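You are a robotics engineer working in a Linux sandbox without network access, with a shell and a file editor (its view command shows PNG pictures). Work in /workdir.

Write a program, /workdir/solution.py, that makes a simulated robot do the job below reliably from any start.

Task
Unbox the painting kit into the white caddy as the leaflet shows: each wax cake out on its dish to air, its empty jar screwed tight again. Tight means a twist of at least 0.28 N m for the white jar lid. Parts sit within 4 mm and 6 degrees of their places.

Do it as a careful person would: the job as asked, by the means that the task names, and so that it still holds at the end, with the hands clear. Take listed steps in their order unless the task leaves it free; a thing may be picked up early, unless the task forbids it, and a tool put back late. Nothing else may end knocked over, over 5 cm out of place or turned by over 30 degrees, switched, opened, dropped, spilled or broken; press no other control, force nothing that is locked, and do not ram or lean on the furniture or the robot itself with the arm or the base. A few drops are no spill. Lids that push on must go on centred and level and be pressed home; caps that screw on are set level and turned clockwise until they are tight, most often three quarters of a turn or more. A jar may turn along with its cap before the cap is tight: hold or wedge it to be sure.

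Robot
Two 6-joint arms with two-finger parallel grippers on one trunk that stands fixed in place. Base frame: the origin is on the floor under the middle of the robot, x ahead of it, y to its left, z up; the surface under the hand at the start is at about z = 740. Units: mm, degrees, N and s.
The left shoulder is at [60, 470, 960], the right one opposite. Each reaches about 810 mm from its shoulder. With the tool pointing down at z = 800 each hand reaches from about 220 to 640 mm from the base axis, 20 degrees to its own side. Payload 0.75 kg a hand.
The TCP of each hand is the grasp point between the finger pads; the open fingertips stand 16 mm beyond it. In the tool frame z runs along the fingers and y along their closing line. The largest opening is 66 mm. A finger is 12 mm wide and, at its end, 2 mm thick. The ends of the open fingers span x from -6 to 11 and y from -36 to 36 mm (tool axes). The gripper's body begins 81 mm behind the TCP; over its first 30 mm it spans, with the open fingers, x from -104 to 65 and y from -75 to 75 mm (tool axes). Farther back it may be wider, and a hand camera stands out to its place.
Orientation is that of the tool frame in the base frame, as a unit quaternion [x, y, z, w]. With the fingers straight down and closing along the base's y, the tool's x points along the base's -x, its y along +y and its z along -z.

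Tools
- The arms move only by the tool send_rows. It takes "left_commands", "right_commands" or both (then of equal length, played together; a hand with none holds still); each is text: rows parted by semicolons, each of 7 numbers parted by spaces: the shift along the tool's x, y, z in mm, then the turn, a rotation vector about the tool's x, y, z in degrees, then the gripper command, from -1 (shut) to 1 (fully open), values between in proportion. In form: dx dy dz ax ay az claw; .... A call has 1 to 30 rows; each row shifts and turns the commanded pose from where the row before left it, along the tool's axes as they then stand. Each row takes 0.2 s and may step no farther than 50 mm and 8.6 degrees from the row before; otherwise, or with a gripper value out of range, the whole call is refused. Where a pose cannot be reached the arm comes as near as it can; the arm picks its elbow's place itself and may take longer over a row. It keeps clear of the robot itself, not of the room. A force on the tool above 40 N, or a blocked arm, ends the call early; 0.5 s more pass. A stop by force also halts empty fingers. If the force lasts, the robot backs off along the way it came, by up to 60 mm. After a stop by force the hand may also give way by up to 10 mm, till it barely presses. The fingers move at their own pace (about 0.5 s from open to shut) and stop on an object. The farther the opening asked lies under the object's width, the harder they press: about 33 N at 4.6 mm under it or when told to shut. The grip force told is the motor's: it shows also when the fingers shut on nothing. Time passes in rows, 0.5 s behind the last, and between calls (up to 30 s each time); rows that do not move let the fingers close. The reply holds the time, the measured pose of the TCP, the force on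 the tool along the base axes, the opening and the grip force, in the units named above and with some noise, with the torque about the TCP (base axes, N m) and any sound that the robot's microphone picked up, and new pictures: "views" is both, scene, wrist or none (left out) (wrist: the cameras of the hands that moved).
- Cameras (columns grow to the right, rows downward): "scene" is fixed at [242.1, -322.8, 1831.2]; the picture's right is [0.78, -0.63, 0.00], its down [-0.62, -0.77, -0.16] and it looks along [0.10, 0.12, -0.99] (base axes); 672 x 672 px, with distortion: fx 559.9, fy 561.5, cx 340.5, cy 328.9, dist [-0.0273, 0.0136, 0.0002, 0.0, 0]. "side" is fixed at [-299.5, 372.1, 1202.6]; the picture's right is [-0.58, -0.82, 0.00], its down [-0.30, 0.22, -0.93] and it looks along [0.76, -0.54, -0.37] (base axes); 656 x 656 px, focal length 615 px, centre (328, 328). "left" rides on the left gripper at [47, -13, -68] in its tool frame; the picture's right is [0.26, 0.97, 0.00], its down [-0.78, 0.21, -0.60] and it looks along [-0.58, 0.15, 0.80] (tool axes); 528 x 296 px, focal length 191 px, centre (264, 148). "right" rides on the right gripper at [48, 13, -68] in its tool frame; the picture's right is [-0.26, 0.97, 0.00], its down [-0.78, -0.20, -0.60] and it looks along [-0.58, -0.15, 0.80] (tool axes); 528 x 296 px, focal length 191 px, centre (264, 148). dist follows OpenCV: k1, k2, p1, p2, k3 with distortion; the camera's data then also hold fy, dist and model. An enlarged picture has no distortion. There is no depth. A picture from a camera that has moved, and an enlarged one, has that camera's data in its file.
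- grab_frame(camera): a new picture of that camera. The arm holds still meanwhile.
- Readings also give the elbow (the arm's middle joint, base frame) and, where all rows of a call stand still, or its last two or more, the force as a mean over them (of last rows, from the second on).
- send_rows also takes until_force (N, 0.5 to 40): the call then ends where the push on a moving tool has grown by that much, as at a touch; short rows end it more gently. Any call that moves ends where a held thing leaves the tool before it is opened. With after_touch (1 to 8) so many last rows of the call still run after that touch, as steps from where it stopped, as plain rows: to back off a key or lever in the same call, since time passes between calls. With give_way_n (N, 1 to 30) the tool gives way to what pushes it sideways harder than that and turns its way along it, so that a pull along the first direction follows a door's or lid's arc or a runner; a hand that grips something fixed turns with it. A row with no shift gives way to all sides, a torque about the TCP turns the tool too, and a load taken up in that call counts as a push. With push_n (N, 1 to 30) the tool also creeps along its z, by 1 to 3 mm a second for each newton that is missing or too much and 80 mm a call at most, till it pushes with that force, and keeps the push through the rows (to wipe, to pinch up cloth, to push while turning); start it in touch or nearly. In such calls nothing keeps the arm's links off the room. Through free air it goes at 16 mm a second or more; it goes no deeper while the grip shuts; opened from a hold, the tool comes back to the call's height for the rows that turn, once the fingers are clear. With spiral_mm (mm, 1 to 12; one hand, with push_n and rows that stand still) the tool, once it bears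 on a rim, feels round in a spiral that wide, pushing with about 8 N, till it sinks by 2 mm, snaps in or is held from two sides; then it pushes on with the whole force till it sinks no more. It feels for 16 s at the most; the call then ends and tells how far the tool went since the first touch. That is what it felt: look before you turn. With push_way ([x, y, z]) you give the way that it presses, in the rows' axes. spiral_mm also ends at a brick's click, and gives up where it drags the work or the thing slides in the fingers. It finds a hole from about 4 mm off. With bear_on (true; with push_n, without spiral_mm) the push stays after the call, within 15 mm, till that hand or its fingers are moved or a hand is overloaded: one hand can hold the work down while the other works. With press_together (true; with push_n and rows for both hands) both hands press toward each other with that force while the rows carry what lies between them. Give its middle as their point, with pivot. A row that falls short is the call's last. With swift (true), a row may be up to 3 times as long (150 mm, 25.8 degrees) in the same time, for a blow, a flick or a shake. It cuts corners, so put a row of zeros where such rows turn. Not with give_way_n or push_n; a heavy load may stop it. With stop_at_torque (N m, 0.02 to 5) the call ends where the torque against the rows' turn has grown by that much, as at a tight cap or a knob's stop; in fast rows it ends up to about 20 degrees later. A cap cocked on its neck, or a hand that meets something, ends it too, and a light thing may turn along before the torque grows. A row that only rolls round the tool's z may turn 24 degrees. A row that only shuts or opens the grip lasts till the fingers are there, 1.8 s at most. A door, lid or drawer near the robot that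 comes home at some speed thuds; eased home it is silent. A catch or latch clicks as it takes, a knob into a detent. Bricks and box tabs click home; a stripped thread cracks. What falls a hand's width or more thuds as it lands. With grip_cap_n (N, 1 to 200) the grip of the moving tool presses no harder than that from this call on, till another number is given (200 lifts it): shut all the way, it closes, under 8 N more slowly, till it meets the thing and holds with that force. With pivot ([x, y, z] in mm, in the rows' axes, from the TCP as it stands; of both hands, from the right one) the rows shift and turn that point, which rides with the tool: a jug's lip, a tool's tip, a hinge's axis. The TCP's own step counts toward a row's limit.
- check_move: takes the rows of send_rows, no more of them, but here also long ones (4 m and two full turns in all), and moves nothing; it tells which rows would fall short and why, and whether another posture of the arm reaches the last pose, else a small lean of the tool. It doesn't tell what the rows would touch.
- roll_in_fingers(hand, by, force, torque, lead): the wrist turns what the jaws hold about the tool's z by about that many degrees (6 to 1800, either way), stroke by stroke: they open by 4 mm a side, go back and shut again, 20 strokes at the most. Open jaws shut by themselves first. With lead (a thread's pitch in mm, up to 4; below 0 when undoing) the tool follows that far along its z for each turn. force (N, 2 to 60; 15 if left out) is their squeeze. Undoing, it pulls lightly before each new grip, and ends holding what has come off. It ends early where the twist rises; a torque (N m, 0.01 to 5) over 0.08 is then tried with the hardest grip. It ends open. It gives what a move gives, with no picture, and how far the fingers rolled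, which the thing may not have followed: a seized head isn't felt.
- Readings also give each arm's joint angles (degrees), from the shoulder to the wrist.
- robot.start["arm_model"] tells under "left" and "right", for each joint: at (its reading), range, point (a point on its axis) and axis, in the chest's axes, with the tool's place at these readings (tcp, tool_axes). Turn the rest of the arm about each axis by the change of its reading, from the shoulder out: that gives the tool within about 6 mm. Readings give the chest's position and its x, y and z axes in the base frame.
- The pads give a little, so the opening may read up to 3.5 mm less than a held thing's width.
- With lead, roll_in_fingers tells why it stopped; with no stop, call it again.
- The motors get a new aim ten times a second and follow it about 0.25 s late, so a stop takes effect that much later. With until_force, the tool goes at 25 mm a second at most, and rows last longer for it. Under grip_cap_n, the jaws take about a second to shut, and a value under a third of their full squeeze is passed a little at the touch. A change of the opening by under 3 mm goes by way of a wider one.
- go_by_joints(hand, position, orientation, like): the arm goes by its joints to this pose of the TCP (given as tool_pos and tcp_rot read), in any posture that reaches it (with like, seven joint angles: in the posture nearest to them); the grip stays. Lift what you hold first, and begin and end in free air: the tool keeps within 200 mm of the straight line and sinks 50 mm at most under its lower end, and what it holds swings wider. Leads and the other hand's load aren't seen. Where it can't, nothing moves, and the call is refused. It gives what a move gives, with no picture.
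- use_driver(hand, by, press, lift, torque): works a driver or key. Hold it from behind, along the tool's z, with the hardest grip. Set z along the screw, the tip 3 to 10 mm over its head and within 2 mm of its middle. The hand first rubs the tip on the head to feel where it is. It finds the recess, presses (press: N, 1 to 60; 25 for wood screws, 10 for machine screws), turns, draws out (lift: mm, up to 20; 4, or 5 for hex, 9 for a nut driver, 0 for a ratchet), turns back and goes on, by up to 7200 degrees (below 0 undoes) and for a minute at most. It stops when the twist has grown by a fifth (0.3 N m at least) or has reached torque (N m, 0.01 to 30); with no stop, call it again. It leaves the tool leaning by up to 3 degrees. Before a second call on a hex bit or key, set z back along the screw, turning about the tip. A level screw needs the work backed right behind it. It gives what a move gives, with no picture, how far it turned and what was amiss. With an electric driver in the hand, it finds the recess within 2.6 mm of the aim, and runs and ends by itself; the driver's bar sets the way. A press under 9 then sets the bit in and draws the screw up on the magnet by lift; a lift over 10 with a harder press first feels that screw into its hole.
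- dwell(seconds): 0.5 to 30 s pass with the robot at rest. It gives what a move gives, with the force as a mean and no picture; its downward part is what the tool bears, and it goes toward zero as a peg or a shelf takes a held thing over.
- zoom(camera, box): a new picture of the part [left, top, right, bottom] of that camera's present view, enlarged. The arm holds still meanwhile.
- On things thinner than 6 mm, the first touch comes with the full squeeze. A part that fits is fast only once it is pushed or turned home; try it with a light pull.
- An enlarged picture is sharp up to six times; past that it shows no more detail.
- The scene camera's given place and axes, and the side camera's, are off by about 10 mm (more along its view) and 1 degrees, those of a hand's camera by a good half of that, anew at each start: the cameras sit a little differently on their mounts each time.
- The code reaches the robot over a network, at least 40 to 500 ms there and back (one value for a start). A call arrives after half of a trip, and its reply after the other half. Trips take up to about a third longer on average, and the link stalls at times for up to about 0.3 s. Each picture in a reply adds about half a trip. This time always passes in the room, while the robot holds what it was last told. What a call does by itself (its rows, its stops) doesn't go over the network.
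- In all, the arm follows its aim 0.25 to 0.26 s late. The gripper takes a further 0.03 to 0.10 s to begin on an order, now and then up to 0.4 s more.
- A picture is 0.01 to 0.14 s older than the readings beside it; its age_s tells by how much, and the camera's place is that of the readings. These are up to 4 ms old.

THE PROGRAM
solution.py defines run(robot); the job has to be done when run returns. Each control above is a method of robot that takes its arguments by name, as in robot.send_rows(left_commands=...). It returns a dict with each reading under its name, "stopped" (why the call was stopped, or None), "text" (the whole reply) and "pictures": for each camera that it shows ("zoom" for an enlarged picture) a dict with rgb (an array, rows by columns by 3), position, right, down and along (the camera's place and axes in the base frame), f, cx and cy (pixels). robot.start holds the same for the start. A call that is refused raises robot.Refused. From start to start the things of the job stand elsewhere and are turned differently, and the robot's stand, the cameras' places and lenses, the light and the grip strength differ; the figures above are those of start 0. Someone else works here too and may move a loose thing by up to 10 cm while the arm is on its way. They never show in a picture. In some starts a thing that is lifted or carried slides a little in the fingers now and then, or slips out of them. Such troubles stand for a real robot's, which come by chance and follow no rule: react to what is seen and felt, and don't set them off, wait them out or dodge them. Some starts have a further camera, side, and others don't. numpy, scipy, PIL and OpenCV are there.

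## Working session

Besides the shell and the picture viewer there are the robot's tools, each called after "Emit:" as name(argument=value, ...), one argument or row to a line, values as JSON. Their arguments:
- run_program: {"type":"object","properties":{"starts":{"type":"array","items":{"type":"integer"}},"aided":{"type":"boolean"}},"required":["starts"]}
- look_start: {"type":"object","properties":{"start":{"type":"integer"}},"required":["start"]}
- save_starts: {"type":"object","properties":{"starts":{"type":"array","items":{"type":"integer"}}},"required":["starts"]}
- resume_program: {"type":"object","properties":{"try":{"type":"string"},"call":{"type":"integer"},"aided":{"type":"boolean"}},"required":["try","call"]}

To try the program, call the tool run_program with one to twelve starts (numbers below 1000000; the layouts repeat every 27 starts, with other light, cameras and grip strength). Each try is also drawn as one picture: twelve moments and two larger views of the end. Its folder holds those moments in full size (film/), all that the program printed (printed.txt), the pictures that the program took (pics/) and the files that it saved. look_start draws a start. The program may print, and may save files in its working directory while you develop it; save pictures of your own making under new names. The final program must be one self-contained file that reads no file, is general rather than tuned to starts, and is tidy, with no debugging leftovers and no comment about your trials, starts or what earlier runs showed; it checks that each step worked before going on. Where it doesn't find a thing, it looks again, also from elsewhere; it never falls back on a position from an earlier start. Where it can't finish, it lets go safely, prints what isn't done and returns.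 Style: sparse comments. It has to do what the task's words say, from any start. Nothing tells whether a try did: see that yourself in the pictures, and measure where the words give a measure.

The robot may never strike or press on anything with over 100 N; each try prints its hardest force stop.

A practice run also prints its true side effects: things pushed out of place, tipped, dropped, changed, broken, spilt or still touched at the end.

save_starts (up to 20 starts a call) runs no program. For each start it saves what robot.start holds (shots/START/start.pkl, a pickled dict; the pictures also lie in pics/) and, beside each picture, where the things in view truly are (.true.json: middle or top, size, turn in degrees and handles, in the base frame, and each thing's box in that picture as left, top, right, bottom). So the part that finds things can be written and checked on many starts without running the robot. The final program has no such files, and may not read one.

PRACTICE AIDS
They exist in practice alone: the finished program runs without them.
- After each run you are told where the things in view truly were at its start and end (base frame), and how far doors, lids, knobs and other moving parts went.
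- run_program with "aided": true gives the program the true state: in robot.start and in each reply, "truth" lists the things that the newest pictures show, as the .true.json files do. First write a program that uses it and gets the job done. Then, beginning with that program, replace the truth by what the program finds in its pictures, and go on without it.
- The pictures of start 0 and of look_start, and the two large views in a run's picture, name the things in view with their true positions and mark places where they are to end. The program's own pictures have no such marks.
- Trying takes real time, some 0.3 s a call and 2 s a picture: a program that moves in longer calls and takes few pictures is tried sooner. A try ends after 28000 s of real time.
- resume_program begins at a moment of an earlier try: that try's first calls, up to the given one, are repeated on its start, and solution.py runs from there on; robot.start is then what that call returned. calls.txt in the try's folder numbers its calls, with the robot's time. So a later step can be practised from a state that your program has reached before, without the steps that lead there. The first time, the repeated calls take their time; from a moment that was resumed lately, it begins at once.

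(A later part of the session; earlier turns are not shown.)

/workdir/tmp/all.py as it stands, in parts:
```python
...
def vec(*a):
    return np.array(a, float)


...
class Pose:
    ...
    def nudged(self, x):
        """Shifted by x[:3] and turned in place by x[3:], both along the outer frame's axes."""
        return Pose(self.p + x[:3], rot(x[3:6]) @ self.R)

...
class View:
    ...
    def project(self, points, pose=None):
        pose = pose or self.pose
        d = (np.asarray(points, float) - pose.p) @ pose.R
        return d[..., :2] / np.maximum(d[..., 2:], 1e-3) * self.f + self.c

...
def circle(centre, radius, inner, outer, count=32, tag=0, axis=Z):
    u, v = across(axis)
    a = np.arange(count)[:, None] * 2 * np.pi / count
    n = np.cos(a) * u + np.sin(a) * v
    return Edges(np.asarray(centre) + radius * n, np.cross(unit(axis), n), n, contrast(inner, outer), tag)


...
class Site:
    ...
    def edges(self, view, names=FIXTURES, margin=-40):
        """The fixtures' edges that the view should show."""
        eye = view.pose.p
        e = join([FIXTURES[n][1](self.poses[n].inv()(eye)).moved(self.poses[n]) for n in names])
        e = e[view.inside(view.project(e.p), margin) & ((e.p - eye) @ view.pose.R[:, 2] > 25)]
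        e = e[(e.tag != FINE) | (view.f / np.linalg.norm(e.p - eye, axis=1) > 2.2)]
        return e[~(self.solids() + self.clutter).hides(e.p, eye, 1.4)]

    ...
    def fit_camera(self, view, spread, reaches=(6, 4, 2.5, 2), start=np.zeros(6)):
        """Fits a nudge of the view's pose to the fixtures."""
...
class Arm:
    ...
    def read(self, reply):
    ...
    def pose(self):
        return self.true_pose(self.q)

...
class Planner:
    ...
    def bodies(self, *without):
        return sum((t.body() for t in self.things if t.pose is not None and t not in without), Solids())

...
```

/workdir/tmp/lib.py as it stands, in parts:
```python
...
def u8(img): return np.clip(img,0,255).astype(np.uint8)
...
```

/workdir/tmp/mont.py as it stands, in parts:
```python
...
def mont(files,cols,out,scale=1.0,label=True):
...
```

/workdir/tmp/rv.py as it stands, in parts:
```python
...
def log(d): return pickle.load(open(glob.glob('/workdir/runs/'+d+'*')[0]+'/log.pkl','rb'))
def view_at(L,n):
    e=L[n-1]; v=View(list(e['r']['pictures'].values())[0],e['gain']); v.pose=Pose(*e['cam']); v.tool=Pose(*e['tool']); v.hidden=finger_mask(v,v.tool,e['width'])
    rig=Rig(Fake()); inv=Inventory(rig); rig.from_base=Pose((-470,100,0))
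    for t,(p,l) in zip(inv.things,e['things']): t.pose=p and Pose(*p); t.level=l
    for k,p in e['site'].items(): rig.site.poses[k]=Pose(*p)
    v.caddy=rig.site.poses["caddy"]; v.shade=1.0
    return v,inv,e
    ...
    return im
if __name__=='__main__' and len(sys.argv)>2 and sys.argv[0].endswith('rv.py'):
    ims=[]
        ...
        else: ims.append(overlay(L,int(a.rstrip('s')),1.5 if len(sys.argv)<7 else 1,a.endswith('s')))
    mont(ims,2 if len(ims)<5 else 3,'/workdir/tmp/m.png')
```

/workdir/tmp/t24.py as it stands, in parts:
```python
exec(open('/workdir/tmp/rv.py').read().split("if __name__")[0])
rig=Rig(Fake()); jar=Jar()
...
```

```bash
cd /workdir && cat > tmp/t26.py <<'EOF'
exec(open('/workdir/tmp/rv.py').read().split("if __name__")[0])
ims=[]
for a in sys.argv[1:]:
    if 'start' in a: L=log(a); continue
    v,inv,e=view_at(L,int(a)); site=inv.rig.site; site.clutter=inv.planner.bodies(*([inv.things[e['load']]] if e['load'] is not None else []))
    ed=site.edges(v); f=site.fit_camera(v,vec(1,1,1,.3,.3,.3),(4,3,2.5,2))
    if f is None: print(a,'none'); continue
    print(a,'share %.2f count %d'%(f.share,f.count),f.x.round(1))
    im=u8(255*(v.img.clip(0,255)/255)**0.7)
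    for uv,fo,se in zip(v.project(ed.p,v.pose.nudged(f.x)),f.found,f.seen):
        if se: cv2.circle(im,tuple(uv.round().astype(int).tolist()),1,(0,255,0) if fo else (255,0,0),-1)
    cv2.putText(im,a,(25,20),0,0.6,(255,255,0),2); ims.append(im)
mont(ims,3,'/workdir/tmp/m.png')
EOF
python3 tmp/t26.py 025_start43 431 475 184 304 374 025_start37 154 186 286 311 338 025_start35 408 025_start36 273
```

```text
431 share 0.50 count 13 [ 0.2  0.1 -0.1  0.  -0.1  0.1]
475 share 0.81 count 22 [ 0.   0.4  0.5  0.1 -0.1  0.1]
184 share 0.58 count 15 [ 0.  -0.1  0.1 -0.   0.  -0. ]
304 share 1.00 count 19 [ 0.1  0.  -0.1  0.  -0.   0. ]
374 share 0.23 count 5 [-0.2  0.  -0.   0.   0.  -0. ]
154 share 0.52 count 39 [-0.1  0.2 -0.1  0.2 -0.  -0.1]
186 share 0.82 count 9 [-0.8  0.   0.4 -0.   0.1 -0. ]
286 share 0.92 count 11 [ 0.1  0.   0.1 -0.  -0.1  0.1]
311 share 0.82 count 18 [ 0.   0.3  0.2  0.  -0.1  0. ]
338 share 0.68 count 23 [-0.   0.5  0.7  0.1 -0.   0.1]
408 share 0.53 count 21 [ 0.2  0.4 -0.3  0.1 -0.1  0. ]
273 share 0.83 count 20 [-0.1 -0.1  0.1 -0.   0.  -0. ]
```

View /workdir/tmp/m.png

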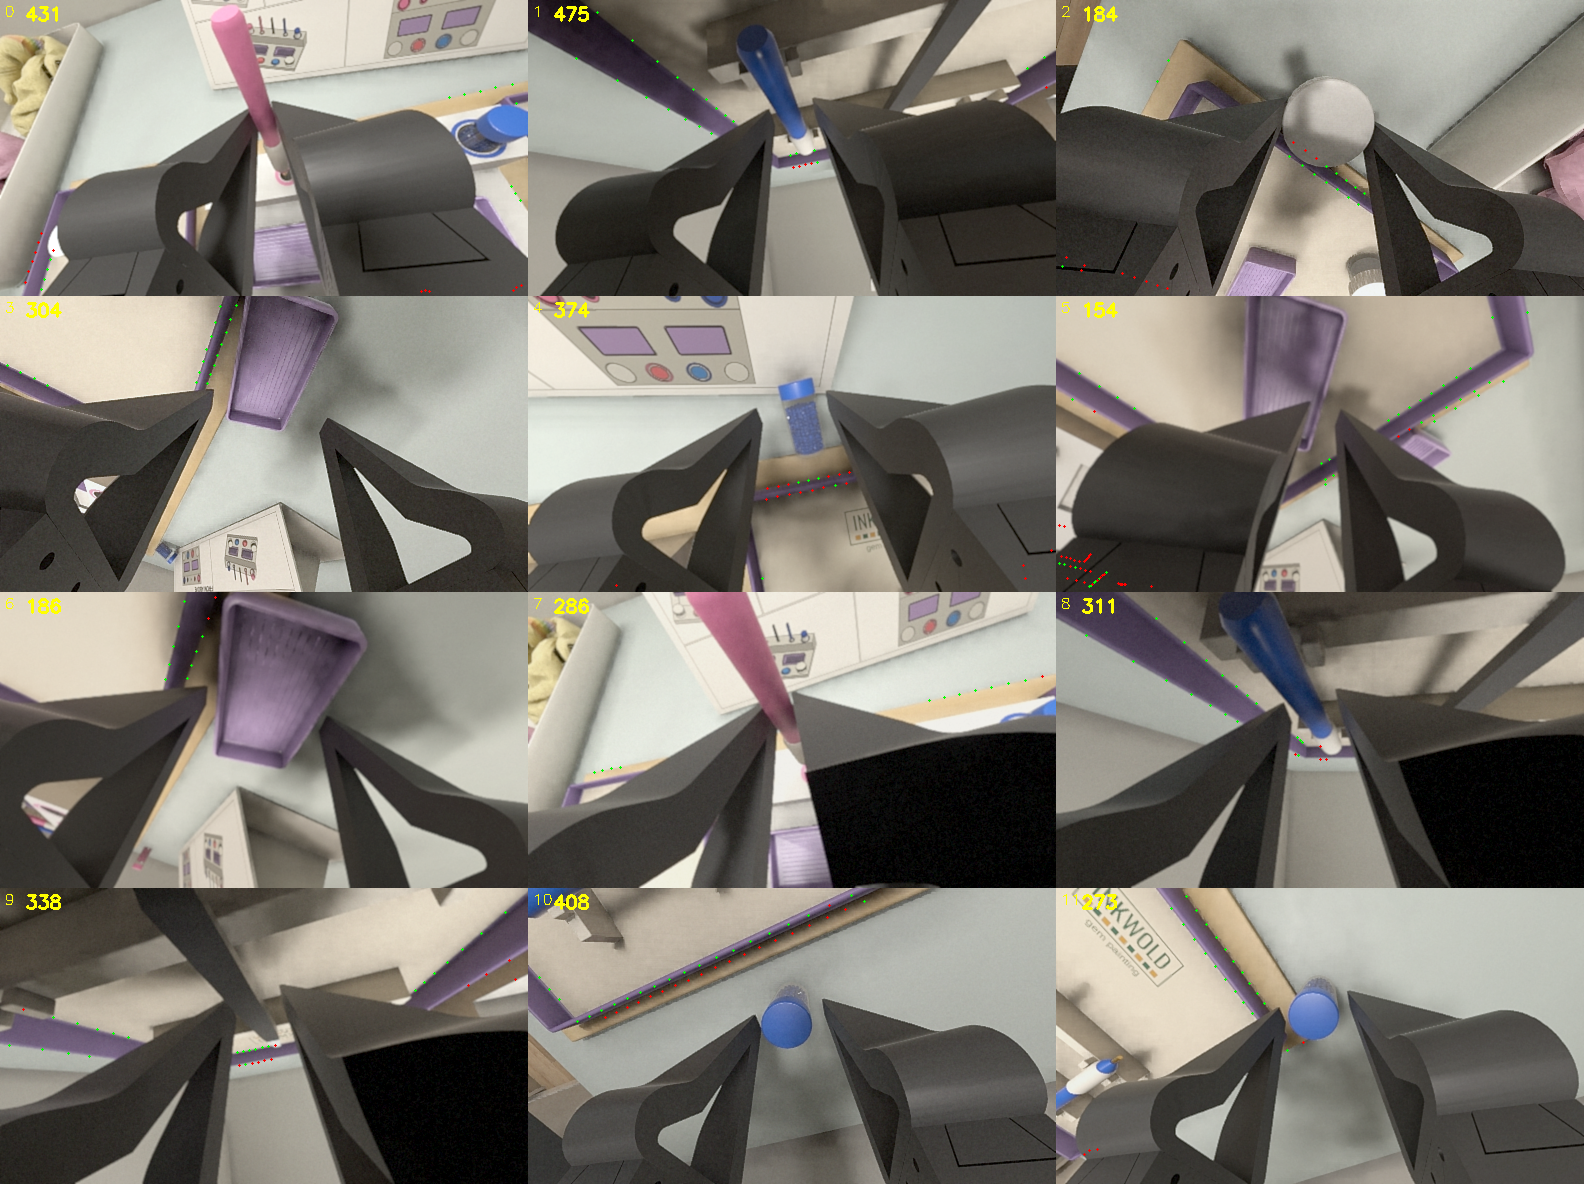

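```bash
cd /workdir && ls && wc -l src/*.py
```

```text
build.sh
exp
pics
runs
shots
solution.py
src
src_old
start0
tmp
   173 src/a_geom.py
   197 src/b_edges.py
   163 src/c_model.py
   105 src/d_kin.py
   342 src/e_arm.py
    94 src/f_overhead.py
   224 src/g_things.py
   163 src/h_detect.py
   233 src/i_plan.py
   151 src/j_survey.py
   305 src/k_handling.py
   277 src/l_jars.py
    89 src/m_job.py
    12 src/z_main.py
  2528 total
```

```bash
cd /workdir && cat src/i_plan.py
```

```text
# ---------------------------------------------------------------- choosing an arm, a grip and a way

STAND = box((-300, 165), (-600, 600), (0, 835))
CAMERA_SIGHT = vec(-0.58, 0, 0.81)


@functools.lru_cache(maxsize=None)
def hand_shape(side, width):
    """Points on the hand, and the room that each is to be given."""
    points = []
    for s in (1, -1):
        for back in (0, 2.5, 5, 8, 11, 15, 19, 24, 29, 35, 42, 50, 58, 66):
            near_in, near_out, far_in, far_out = finger_section(s, width, back)
            points += [np.linspace(near_in, far_in, 4), np.linspace(near_out, far_out, 5)]
    body = box((-33, 25), (-75, 75), (-110, -81)) + box((42, 68), (-13 * side - 12, -13 * side + 12), (-96, -68))
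    body += box((-35, 35), (-40, 40), (-200, -110)) + box((-23, 23), (-21, 21), (-16, 16)).moved(Pose((-83.5, 0, -130), about_y(-25)))
    points = np.vstack(points + [body.skin(14)])
    return points, np.clip(0.1 * (4 - points[:, 2]), 0, 7)


def clear_of_stand(side, q):
    return STAND.distance([chain(side, q)[2]])[0] > 60


def aligned(thing, pose, grip, tool):
    """The tool's pose for this grip on a part at this pose, spun to lie nearest to the given tool."""
    spin = heading(pose.R.T @ tool.R[:, 1]) - heading(grip.R[:, 1])
    if thing.period:
        spin = thing.period * round(spin / thing.period)
    return pose * Pose(R=about_z(spin)) * grip


def way_in(tool):
    """Upward, in the plane of the fingers."""
    return unit(Z - tool.R[:, 1] * tool.R[2, 1])


class Stop:
    """A tool pose at which a part is taken or left, with the opening of the fingers there."""

    def __init__(self, tool, q, opening, cost):
        self.tool, self.q, self.opening, self.cost = tool, q, opening, cost


class Transfer:
    def __init__(self, thing, arm, grip, pick, goal, drop, final):
        self.thing, self.arm, self.grip, self.pick, self.goal, self.drop, self.final = thing, arm, grip, pick, goal, drop, final
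        self.cost = grip.cost + pick.cost + drop.cost


class Planner:
    def __init__(self, rig, things):
        self.rig, self.things, self.foreign = rig, things, None

    def bodies(self, *without):
        return sum((t.body() for t in self.things if t.pose is not None and t not in without), Solids())

    def obstacles(self, *without):
        return self.bodies(*without) + self.rig.site.solids() + STAND.moved(self.rig.from_base)

    def intrusion(self, points):
        """How deep points reach into the room over unknown things that stand round the board."""
        cells = (points[:, :2] + FIELD) / FOREIGN_CELL
        depth = ndimage.map_coordinates(self.foreign, cells.T, order=1, mode="nearest") + 12
        return float(np.minimum(depth, TABLE + 150 - points[:, 2]).max(initial=0))

    def posture_cost(self, q, tool):
        if q is None or (q < Q_LOW + 7).any() or (q > Q_HIGH - 7).any() or q[2] < 38 or abs(q[4]) < 14 or abs(q[3]) > 120:
            return NEVER
        sight = angle(tool.R @ CAMERA_SIGHT, -Z)
        strain = vec(70 - q[2], 32 - abs(q[4]), abs(q[5]) - 145, abs(q[3]) - 20, sight - 25) / (16, 9, 12, 50, 22)
        return float((np.maximum(strain, 0) ** 2).sum()) + (q[4] < 0)

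    def room_cost(self, arm, thing, pose, tool, width, obstacles):
        """The best opening of the fingers at this pose, and the cost of how narrow things are there."""
        obstacles, best = obstacles.near(tool((0, 0, -70)), 190), (NEVER, OPEN)
        for spare, extra in ((12, 0), (8, 0.6), (5, 2.5)):
            points, room = hand_shape(arm.side, min(width + spare, OPEN))
            points = tool(points)
            rising = [points + way_in(tool) * h for h in (0, 3, 12, 28)]
            gaps = [(obstacles.distance(p) - room).min() for p in rising]
            gap = min(gaps)
            if gap > 0.3 and min((thing.body(pose).distance(p) - 0.3 * room).min() for p in rising[::2]) > 0.5:
                cost = extra + 0.5 * max(5 - min(gaps[1:]), 0) ** 2 + 0.5 * self.intrusion(points)
                best = min(best, (cost, min(width + spare, OPEN)))
            if gap > 2.5 or gap < -4:
                break
        hidden = obstacles.hides([pose.p + Z * thing.depth(pose.R)], tool((47, 0, -68)) + 30 * Z)[0]
        return best[0] + 6 * hidden, best[1]

    def stop(self, arm, thing, pose, grip, obstacles, limit=NEVER):
        """The best way for an arm to have this grip on a part at this pose, or None."""
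        if not thing.period:
            pose = Pose(pose.p, about_z(heading(pose.R[:, 2])) @ about_y(angle(pose.R[:, 2], Z)))
        tools = [pose * Pose(R=about_z(spin)) * grip.pose for spin in np.arange(0, 360, thing.period or 10)]
        tools = [t for t in tools if t.R[2, 2] < -0.3 and abs(t.R[2, 1]) < 0.42]
        joints = [arm.joints_for(t, exact=False) for t in tools]
        costs = [self.posture_cost(q, t) + 12 * t.R[2, 1] ** 2 for q, t in zip(joints, tools)]
        best = None
        for k in np.argsort(costs):
            if costs[k] >= limit:
                break
            over = tools[k].shifted(way_in(tools[k]) * max(hover_height(thing, pose, tools[k]), thing.sink + 24))
            if self.posture_cost(arm.joints_for(over, joints[k], False), over) < NEVER:
                cost, opening = self.room_cost(arm, thing, pose, tools[k], grip.width, obstacles)
                if costs[k] + cost < limit:
                    limit, best = costs[k] + cost, Stop(tools[k], joints[k], opening, costs[k] + cost)
        return best

    def picks(self, thing, pose, obstacles):
        found = [(arm, grip, self.stop(arm, thing, pose, grip, obstacles, 60)) for arm in self.rig.arms.values() for grip in thing.grips]
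        return [f for f in found if f[2]]

    def best(self, thing, picks, goals, obstacles, final, drops):
        """The cheapest transfer by one of these picks to one of these poses; drops keeps what has been worked out."""
        best = None
        for arm, grip, pick in sorted(picks, key=lambda p: p[1].cost + p[2].cost):
            for goal in goals:
                if best is None or grip.cost + pick.cost < best.cost:
                    if (arm, grip, goal) not in drops:
                        drops[arm, grip, goal] = self.stop(arm, thing, goal.shifted(Z * thing.fall * final), grip, obstacles, 60)
                    drop = drops[arm, grip, goal]
                    if drop and (best is None or grip.cost + pick.cost + drop.cost < best.cost):
                        best = Transfer(thing, arm, grip, pick, goal, drop, final)
        return best

    def free_spots(self, thing, obstacles, lean, in_cartons, room=14):
        """Poses at which a part can be set down with room round it; a lying part turns its top end to a shoulder."""
        site, poses = self.rig.site, []
        spots = [site.poses["caddy"]((-137, y, BOARD)) for y in range(-120, 121, 30)]
        if in_cartons:
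            spots += [site.poses[side + " carton"]((x, y, FLOOR)) for side in SIDE for x in (-85, -30, 25, 80) for y in (-55, 0, 55)]
        for p in spots:
            turns = [heading(self.rig.from_base(shoulder(s)) - p) for s in (1, -1)] if lean else {0.0, thing.yaw}
            turns = [*turns, 90, -90] if thing.half > 50 else turns
            poses += [Pose(p + Z * thing.depth(R), R) for R in (about_z(turn) @ about_y(lean) for turn in turns)]
        return [p for p in poses if self.room_round(thing, p, obstacles) > room]

    def room_round(self, thing, pose, obstacles):
        tall = obstacles[obstacles.centre[:, 2] + obstacles.half.min(1) > FLOOR + 1]
        return tall.distance(pose(thing.solids.skin(8))).min()

    def lift_way(self, thing, obstacles):
        """The direction in which a part comes up most freely, and how deep it would still cut into something."""
        skin, near = thing.pose(thing.solids.skin(5)), obstacles.near(thing.pose.p, thing.half + 70)
        start = min(near.distance(skin).min(), 0)
        ways = [Z] + [unit(Z + slope * flat(a)) for slope in (0.4, 0.9) for a in range(0, 360, 45)]
        cuts = [max(start - min(near.distance(skin + h * way).min() for h in (3, 6, 10, 16, 24)), 0) for way in ways]
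        k = int(np.argmin([max(c, 0.4) + 2 * (1 - w[2]) for c, w in zip(cuts, ways)]))
        return ways[k], cuts[k]

    def free_goals(self, thing):
        others = [t for t in self.things if t is not thing and t.pose is not None]
        skin = thing.solids.skin(6)
        return [g for g in thing.goals(self.rig.site)
                if all(t.body().distance(g(skin) + h * Z).min() > 0 for t in others for h in (0, 12, 30))]

    def toward_goal(self, thing, obstacles):
        """The next transfer that takes a part to its place: straight there, or to where another grip can take over."""
        goals, drops = self.free_goals(thing), {}
        if not goals or self.lift_way(thing, obstacles)[1] > 1.5:
            return None
        picks = self.picks(thing, thing.pose, obstacles)
        best = self.best(thing, picks, goals, obstacles, True, drops)
        cost = best.cost if best else NEVER
        enough = 11
        for lean, in_cartons in [(lean, far) for lean in thing.leans[:1] + thing.lying for far in (False, True)]:
            for spot in self.free_spots(thing, obstacles, lean, in_cartons) if picks and cost > enough else ():
                first = self.best(thing, picks, [spot], obstacles, False, drops)
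                if first and first.cost + 7 < cost and norm(spot.minus(thing.pose)) > 25:
                    second = self.best(thing, self.picks(thing, spot, obstacles), goals, obstacles, True, drops)
                    if second and first.cost + second.cost + 6 < cost:
                        best, cost = first, first.cost + second.cost + 6
            enough = 30
        if best:
            best.total = cost
        return best

    def aside(self, thing, clear_of):
        """A transfer that takes a part out of the way of a point."""
        obstacles = self.obstacles(thing)
        if self.lift_way(thing, obstacles)[1] > 2.5:
            return None
        picks = self.picks(thing, thing.pose, obstacles)
        spots = [s for s in self.free_spots(thing, obstacles, thing.leans[0], True) if norm(s.p - clear_of) > 90]
        return self.best(thing, picks, spots, obstacles, False, {})

    def next_transfer(self, thing):
        best = self.toward_goal(thing, self.obstacles(thing))
        if best and best.total < 30:
            return best
        points = [thing.pose.p] + [g.p for g in thing.goals(self.rig.site)]
        loose = [(t.body().distance(points).min(), k) for k, t in enumerate(self.things) if t is not thing and t.pose and not t.placed]
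        for gap, k in sorted(loose):
            if gap < thing.solids.half[:, :2].max() + 22:
                move = self.aside(self.things[k], thing.pose.p)
                if move and (best is None or move.cost + 12 < best.total):
                    return move
        return best

    def route(self, arm, goal):
        """Joint angles from where the arm is to the goal, raised in between as far as it takes to keep clear."""
        points = hand_shape(arm.side, round(max(arm.width, arm.opening)))[0][::5]
        if arm.load:
            points = np.vstack([points, arm.hold(arm.load.solids.skin(12))])
        obstacles, best = self.obstacles(arm.load), (NEVER, None)
        for lift in (0, 4, 8, 14, 22, 32):
            count = int(np.abs((goal - arm.q) / (4.5, 4.5, 5, 7, 7, 7)).max() * 1.15 + lift / 2) + 3
            share, edge = np.linspace(0, 1, count + 1), min(lift / 2.5 / count, 0.4) + 1e-9
            path = arm.q + np.outer(smooth((share - 0.6 * edge) / (1 - 1.2 * edge)), goal - arm.q)
            path[:, 1] -= lift * smooth(np.minimum(share, 1 - share) / edge)
            tools = [arm.true_pose(q) for q in path]
            clouds = np.array([t(points) for t in tools])
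            gaps = vec(*[min(obstacles.near(t.p, 260).distance(c).min(), 30 - self.intrusion(c)) for t, c in zip(tools, clouds)])
            wanted = np.minimum(*[gaps[k] + 0.3 * np.linalg.norm(clouds - clouds[k], axis=2).max(1) for k in (0, -1)]).clip(None, 28)
            lack = (wanted - gaps).max() if path[:, 1].min() > Q_LOW[1] + 2 else NEVER
            if lack < best[0] - 1:
                best = lack, path[1:]
            if lack < 4:
                break
        return list(best[1])


def smooth(share):
    t = np.clip(share, 0, 1)
    return 0.3 * t + 0.7 * (3 - 2 * t) * t * t


def hover_height(thing, pose, tool):
    """How far over a grip the fingertips are well clear of the part."""
    return float(max(pose.p[2] + thing.depth(-pose.R) - tool((PAD_X, 0, TIP))[2], 6) + 24)
```

```bash
cd /workdir && cat src/a_geom.py src/d_kin.py
```

```text
import contextlib
import functools
import itertools

import cv2
import numpy as np
from scipy import ndimage
from scipy.optimize import lsq_linear
from scipy.spatial.transform import Rotation

X, Y, Z = np.eye(3)
NEVER = 1e6
DOWN = np.diag([-1.0, 1.0, -1.0])
SIDE = {"left": 1.0, "right": -1.0}


class Trouble(Exception):
    """A step did not work out."""


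def vec(*a):
    return np.array(a, float)


def norm(v):
    return float(np.linalg.norm(v))


def unit(v):
    v = np.asarray(v, float)
    return v / (np.linalg.norm(v, axis=-1, keepdims=True) + 1e-12)


def rot(v):
    """Rotation matrix of a rotation vector in degrees."""
    return cv2.Rodrigues(np.radians(np.asarray(v, float)))[0]


def rotvec(R):
    return np.degrees(Rotation.from_matrix(R).as_rotvec())


def angle(a, b):
    return float(np.degrees(np.arccos(np.clip(unit(a) @ unit(b), -1, 1))))


def swing(a, b):
    """The least rotation that takes direction a to direction b."""
    axis = np.cross(unit(a), unit(b))
    return rot(unit(axis if norm(axis) > 1e-9 else across(a)[0]) * angle(a, b))


def across(a):
    u = unit(np.cross(a, X if abs(unit(a)[0]) < 0.8 else Y))
    return u, np.cross(unit(a), u)


def wrap(deg, period=360.0):
    return (deg + period / 2) % period - period / 2


def heading(v):
    return float(np.degrees(np.arctan2(v[1], v[0])))


def flat(deg):
    return vec(np.cos(np.radians(deg)), np.sin(np.radians(deg)), 0)


class Pose:
    def __init__(self, p=(0, 0, 0), R=None):
        self.p = np.array(p, float)
        self.R = np.eye(3) if R is None else np.array(R, float)

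    def __mul__(self, other):
        return Pose(self.p + self.R @ other.p, self.R @ other.R)

    def __call__(self, points):
        return np.asarray(points, float) @ self.R.T + self.p

    def inv(self):
        return Pose(-self.R.T @ self.p, self.R.T)

    def shifted(self, d):
        return Pose(self.p + d, self.R)

    def nudged(self, x):
        """Shifted by x[:3] and turned in place by x[3:], both along the outer frame's axes."""
        return Pose(self.p + x[:3], rot(x[3:6]) @ self.R)

    def minus(self, other):
        return np.r_[self.p - other.p, rotvec(self.R @ other.R.T)]

    def toward(self, other, t):
        return self.nudged(other.minus(self) * t)


def planar(x, y, turn):
    return Pose((x, y, 0), rot(Z * turn))


class Solids:
    """Boxes and cylinders, by centre, axes and half sizes; a cylinder lies along its own z."""

    def __init__(self, centre=(), axes=(), half=(), is_round=()):
        self.centre, self.half = np.reshape(centre, (-1, 3)), np.reshape(half, (-1, 3))
        self.axes, self.is_round = np.reshape(axes, (-1, 3, 3)), np.array(is_round, bool)

    def __add__(self, other):
        return Solids(*(np.concatenate([getattr(s, k) for s in (self, other)]) for k in ("centre", "axes", "half", "is_round")))

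    def __getitem__(self, k):
        return Solids(self.centre[k], self.axes[k], self.half[k], self.is_round[k])

    def moved(self, pose):
        return Solids(pose(self.centre), pose.R @ self.axes, self.half, self.is_round)

    def local(self, points):
        return (np.asarray(points, float)[None] - self.centre[:, None]) @ self.axes

    def distances(self, points):
        """Signed distance from each solid to each point."""
        d = np.abs(self.local(points))
        d[self.is_round, :, 0] = np.hypot(d[self.is_round, :, 0], d[self.is_round, :, 1])
        d[self.is_round, :, 1] = -1e3
        d -= self.half[:, None]
        return np.sqrt((np.maximum(d, 0) ** 2).sum(2)) + np.minimum(d.max(2), 0)

    def distance(self, points):
        return self.distances(points).min(0, initial=1e3)

    def near(self, point, reach):
        return self[self.distances([point])[:, 0] < reach]

    def top(self, points, grow=0.0):
        """The height of the highest upright solid under or over each point."""
        d = np.abs(self.local(points)[..., :2]) - self.half[:, None, :2]
        return np.where((d < grow).all(2), (self.centre[:, 2] + self.half[:, 2])[:, None], 0).max(0)

    def skin(self, gap):
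        """Points on the surfaces, about so far apart."""
        parts = []
        for centre, axes, half, is_round in zip(self.centre, self.axes, self.half, self.is_round):
            grid = np.stack(np.meshgrid(*[np.linspace(-1, 1, int(2 * h / gap) + 2) for h in half]), -1).reshape(-1, 3)
            grid = grid[np.abs(grid).max(1) > 0.999]
            if is_round:
                grid[:, :2] = unit(grid[:, :2]) * np.abs(grid[:, :2]).max(1, keepdims=True)
            parts.append(grid * half @ axes.T + centre)
        return np.vstack(parts)

    def hides(self, points, eye, slack=0.7):
        p = self.local(points)
        d = self.local([eye]) - p
        d[np.abs(d) < 1e-9] = 1e-9
        half = np.maximum(self.half * np.where(self.is_round[:, None], (0.85, 0.85, 1), 1) - slack, 0.1)[:, None]
        a, b = (-half - p) / d, (half - p) / d
        enter, leave = np.minimum(a, b).max(2), np.maximum(a, b).min(2)
        return ((leave > np.maximum(enter, 0)) & (enter < 1)).any(0)


def box(x, y, z):
    spans = np.array([x, y, z], float)
    return Solids(spans.mean(1), np.eye(3), np.abs(spans[:, 1] - spans[:, 0]) / 2, [False])


def cylinder(radius, low, high):
    return Solids(Z * (low + high) / 2, np.eye(3), (radius, radius, (high - low) / 2), [True])


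def open_box(hx, hy, wall, low, floor, high):
    x, y = (-hx, hx), (-hy, hy)
    walls = [box((s * hx, s * (hx - wall)), y, (low, high)) + box(x, (s * hy, s * (hy - wall)), (low, high)) for s in (1, -1)]
    return sum(walls, box(x, y, (low, floor)))


# ---------------------------------------------------------------- kinematics and the hand's shape

UPPER, ELBOW_BEND, FORE, HAND = 305.94, 11.25, 300.0, 200.0
Q_LOW, Q_HIGH = vec(-175, -104, 2, -175, -105, -175), vec(175, 70, 178, 175, 126, 175)
TIP, PAD_X = 16.0, 3.3
MASSES = (0.8, 0.7, 0.7)


def about_y(deg):
    c, s = np.cos(np.radians(deg)), np.sin(np.radians(deg))
    return np.array([[c, 0, s], [0, 1, 0], [-s, 0, c]])


def about_z(deg):
    c, s = np.cos(np.radians(deg)), np.sin(np.radians(deg))
    return np.array([[c, -s, 0], [s, c, 0], [0, 0, 1]])


def shoulder(side):
    return vec(60, 470 * side, 960)


def chain(side, q, stretch=(0.0, 0.0)):
    """Tool pose, elbow, wrist and the joints' axes at the six joint angles q."""
    waist = about_z(-side * q[0])
    elbow = shoulder(side) + waist @ about_y(q[1] + ELBOW_BEND)[:, 2] * (UPPER + stretch[0])
    fore = waist @ about_y(q[1] + q[2])
    wrist = elbow + fore[:, 2] * (FORE + stretch[1])
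    rolled = fore @ about_z(-side * q[3])
    R = rolled @ about_y(q[4]) @ about_z(-side * q[5])
    axes = np.array([-side * Z, waist[:, 1], waist[:, 1], -side * fore[:, 2], rolled[:, 1], -side * R[:, 2]])
    return Pose(wrist + R[:, 2] * HAND, R), elbow, wrist, axes


def jacobian(side, q):
    """Tool shift (mm) and turn (degrees) for each degree of each joint."""
    tool, elbow, wrist, axes = chain(side, q)
    levers = tool.p - np.array([shoulder(side)] * 2 + [elbow] + [wrist] * 3)
    return np.vstack([np.radians(np.cross(axes, levers)).T, axes.T])


def gravity_torques(side, q):
    tool, elbow, wrist, axes = chain(side, q)
    base = shoulder(side)
    weights = [(1, base + 0.7 * (elbow - base)), (2, elbow + 0.6 * (wrist - elbow)), (5, tool((-8, 0, -110)))]
    pivots = [base, base, elbow, wrist, wrist, wrist]
    return vec(*[sum(axes[j] @ np.cross(at - pivots[j], -Z) * m * 0.0098 for m, (last, at) in zip(MASSES, weights) if last >= j)
                 for j in range(6)])


def inverse(side, pose, near=None):
    """Joint angles for a tool pose, elbow up, or None; near picks the wrist's branch."""
    d = pose.p - pose.R[:, 2] * HAND - shoulder(side)
    length = norm(d)
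    if not 130 < length < UPPER + FORE - 0.3:
        return None
    q0 = -side * heading(d)
    lift = np.degrees(np.arccos((UPPER ** 2 + length ** 2 - FORE ** 2) / (2 * UPPER * length)))
    bend = np.degrees(np.arccos((length ** 2 - UPPER ** 2 - FORE ** 2) / (2 * UPPER * FORE)))
    q1, q2 = np.degrees(np.arccos(d[2] / length)) - lift - ELBOW_BEND, bend + ELBOW_BEND
    W = (about_z(-side * q0) @ about_y(q1 + q2)).T @ pose.R
    q4 = np.degrees(np.arccos(np.clip(W[2, 2], -1, 1)))
    q3, q5 = -side * np.degrees(np.arctan2(W[1, 2], W[0, 2])), -side * np.degrees(np.arctan2(W[2, 1], -W[2, 0]))
    q = vec(q0, q1, q2, q3, q4, q5)
    flipped = vec(q0, q1, q2, wrap(q3 + 180), -q4, wrap(q5 + 180))
    if near is None:
        return flipped if abs(q3) > 105 else q
    q = flipped if near[4] < 0 else q
    q[[3, 5]] = near[[3, 5]] + wrap(q[[3, 5]] - near[[3, 5]])
    return q


def finger_point(s, width, x, y, back):
    """A point of finger s, y out from its inner face and back from its tip, in the tool frame."""
    return vec(x, s * (width / 2 + y + 0.097 * back), TIP - back)


def finger_edges(width, eye, length=26.0):
    parts = []
    for s in (1, -1):
        near, far, outer = (finger_point(s, width, x, y, 0) for x, y in ((8.3, 0), (-1.65, 0), (8.3, 1.55)))
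        parts += [segment(outer, finger_point(s, width, 8.3 + 0.195 * length, 1.55 + 0.354 * length, length),
                          X + s * Y, BLACK, WHITE, 24), segment(near, outer, X + Z, BLACK, WHITE, 2)]
        if s * eye[1] < width / 2 - 3:
            parts += [segment(near, far, -s * Y, BLACK, WHITE, 8),
                      segment(far, finger_point(s, width, -1.65 - 0.355 * length, 0, length), -s * Y, BLACK, WHITE, 24)]
    return join(parts)


def finger_section(s, width, back):
    thick = np.interp(back, (0, 38, 55, 75), (1.6, 15.5, 30, 34))
    near, far = 8.3 + 0.2 * back + np.interp(back, (38, 55), (0, 3)), -1.7 - 0.355 * min(back, 50)
    inner = -0.097 * back * (back > 45)
    return np.array([finger_point(s, width, x, y, back) for x in (near, far) for y in (inner, thick)])


def finger_mask(view, tool, width, grow=3):
    mask = np.zeros(view.img.shape[:2], np.uint8)
    for s in (1, -1):
        for a, b in ((0, 38), (38, 55), (55, 68)):
            uv = view.project(tool(np.vstack([finger_section(s, width, a), finger_section(s, width, b)])))
            cv2.fillConvexPoly(mask, cv2.convexHull(np.clip(uv, -3000, 3000).round().astype(np.int32)), 1)
    return cv2.dilate(mask, np.ones((2 * grow + 1,) * 2, np.uint8)).astype(np.float32)
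```

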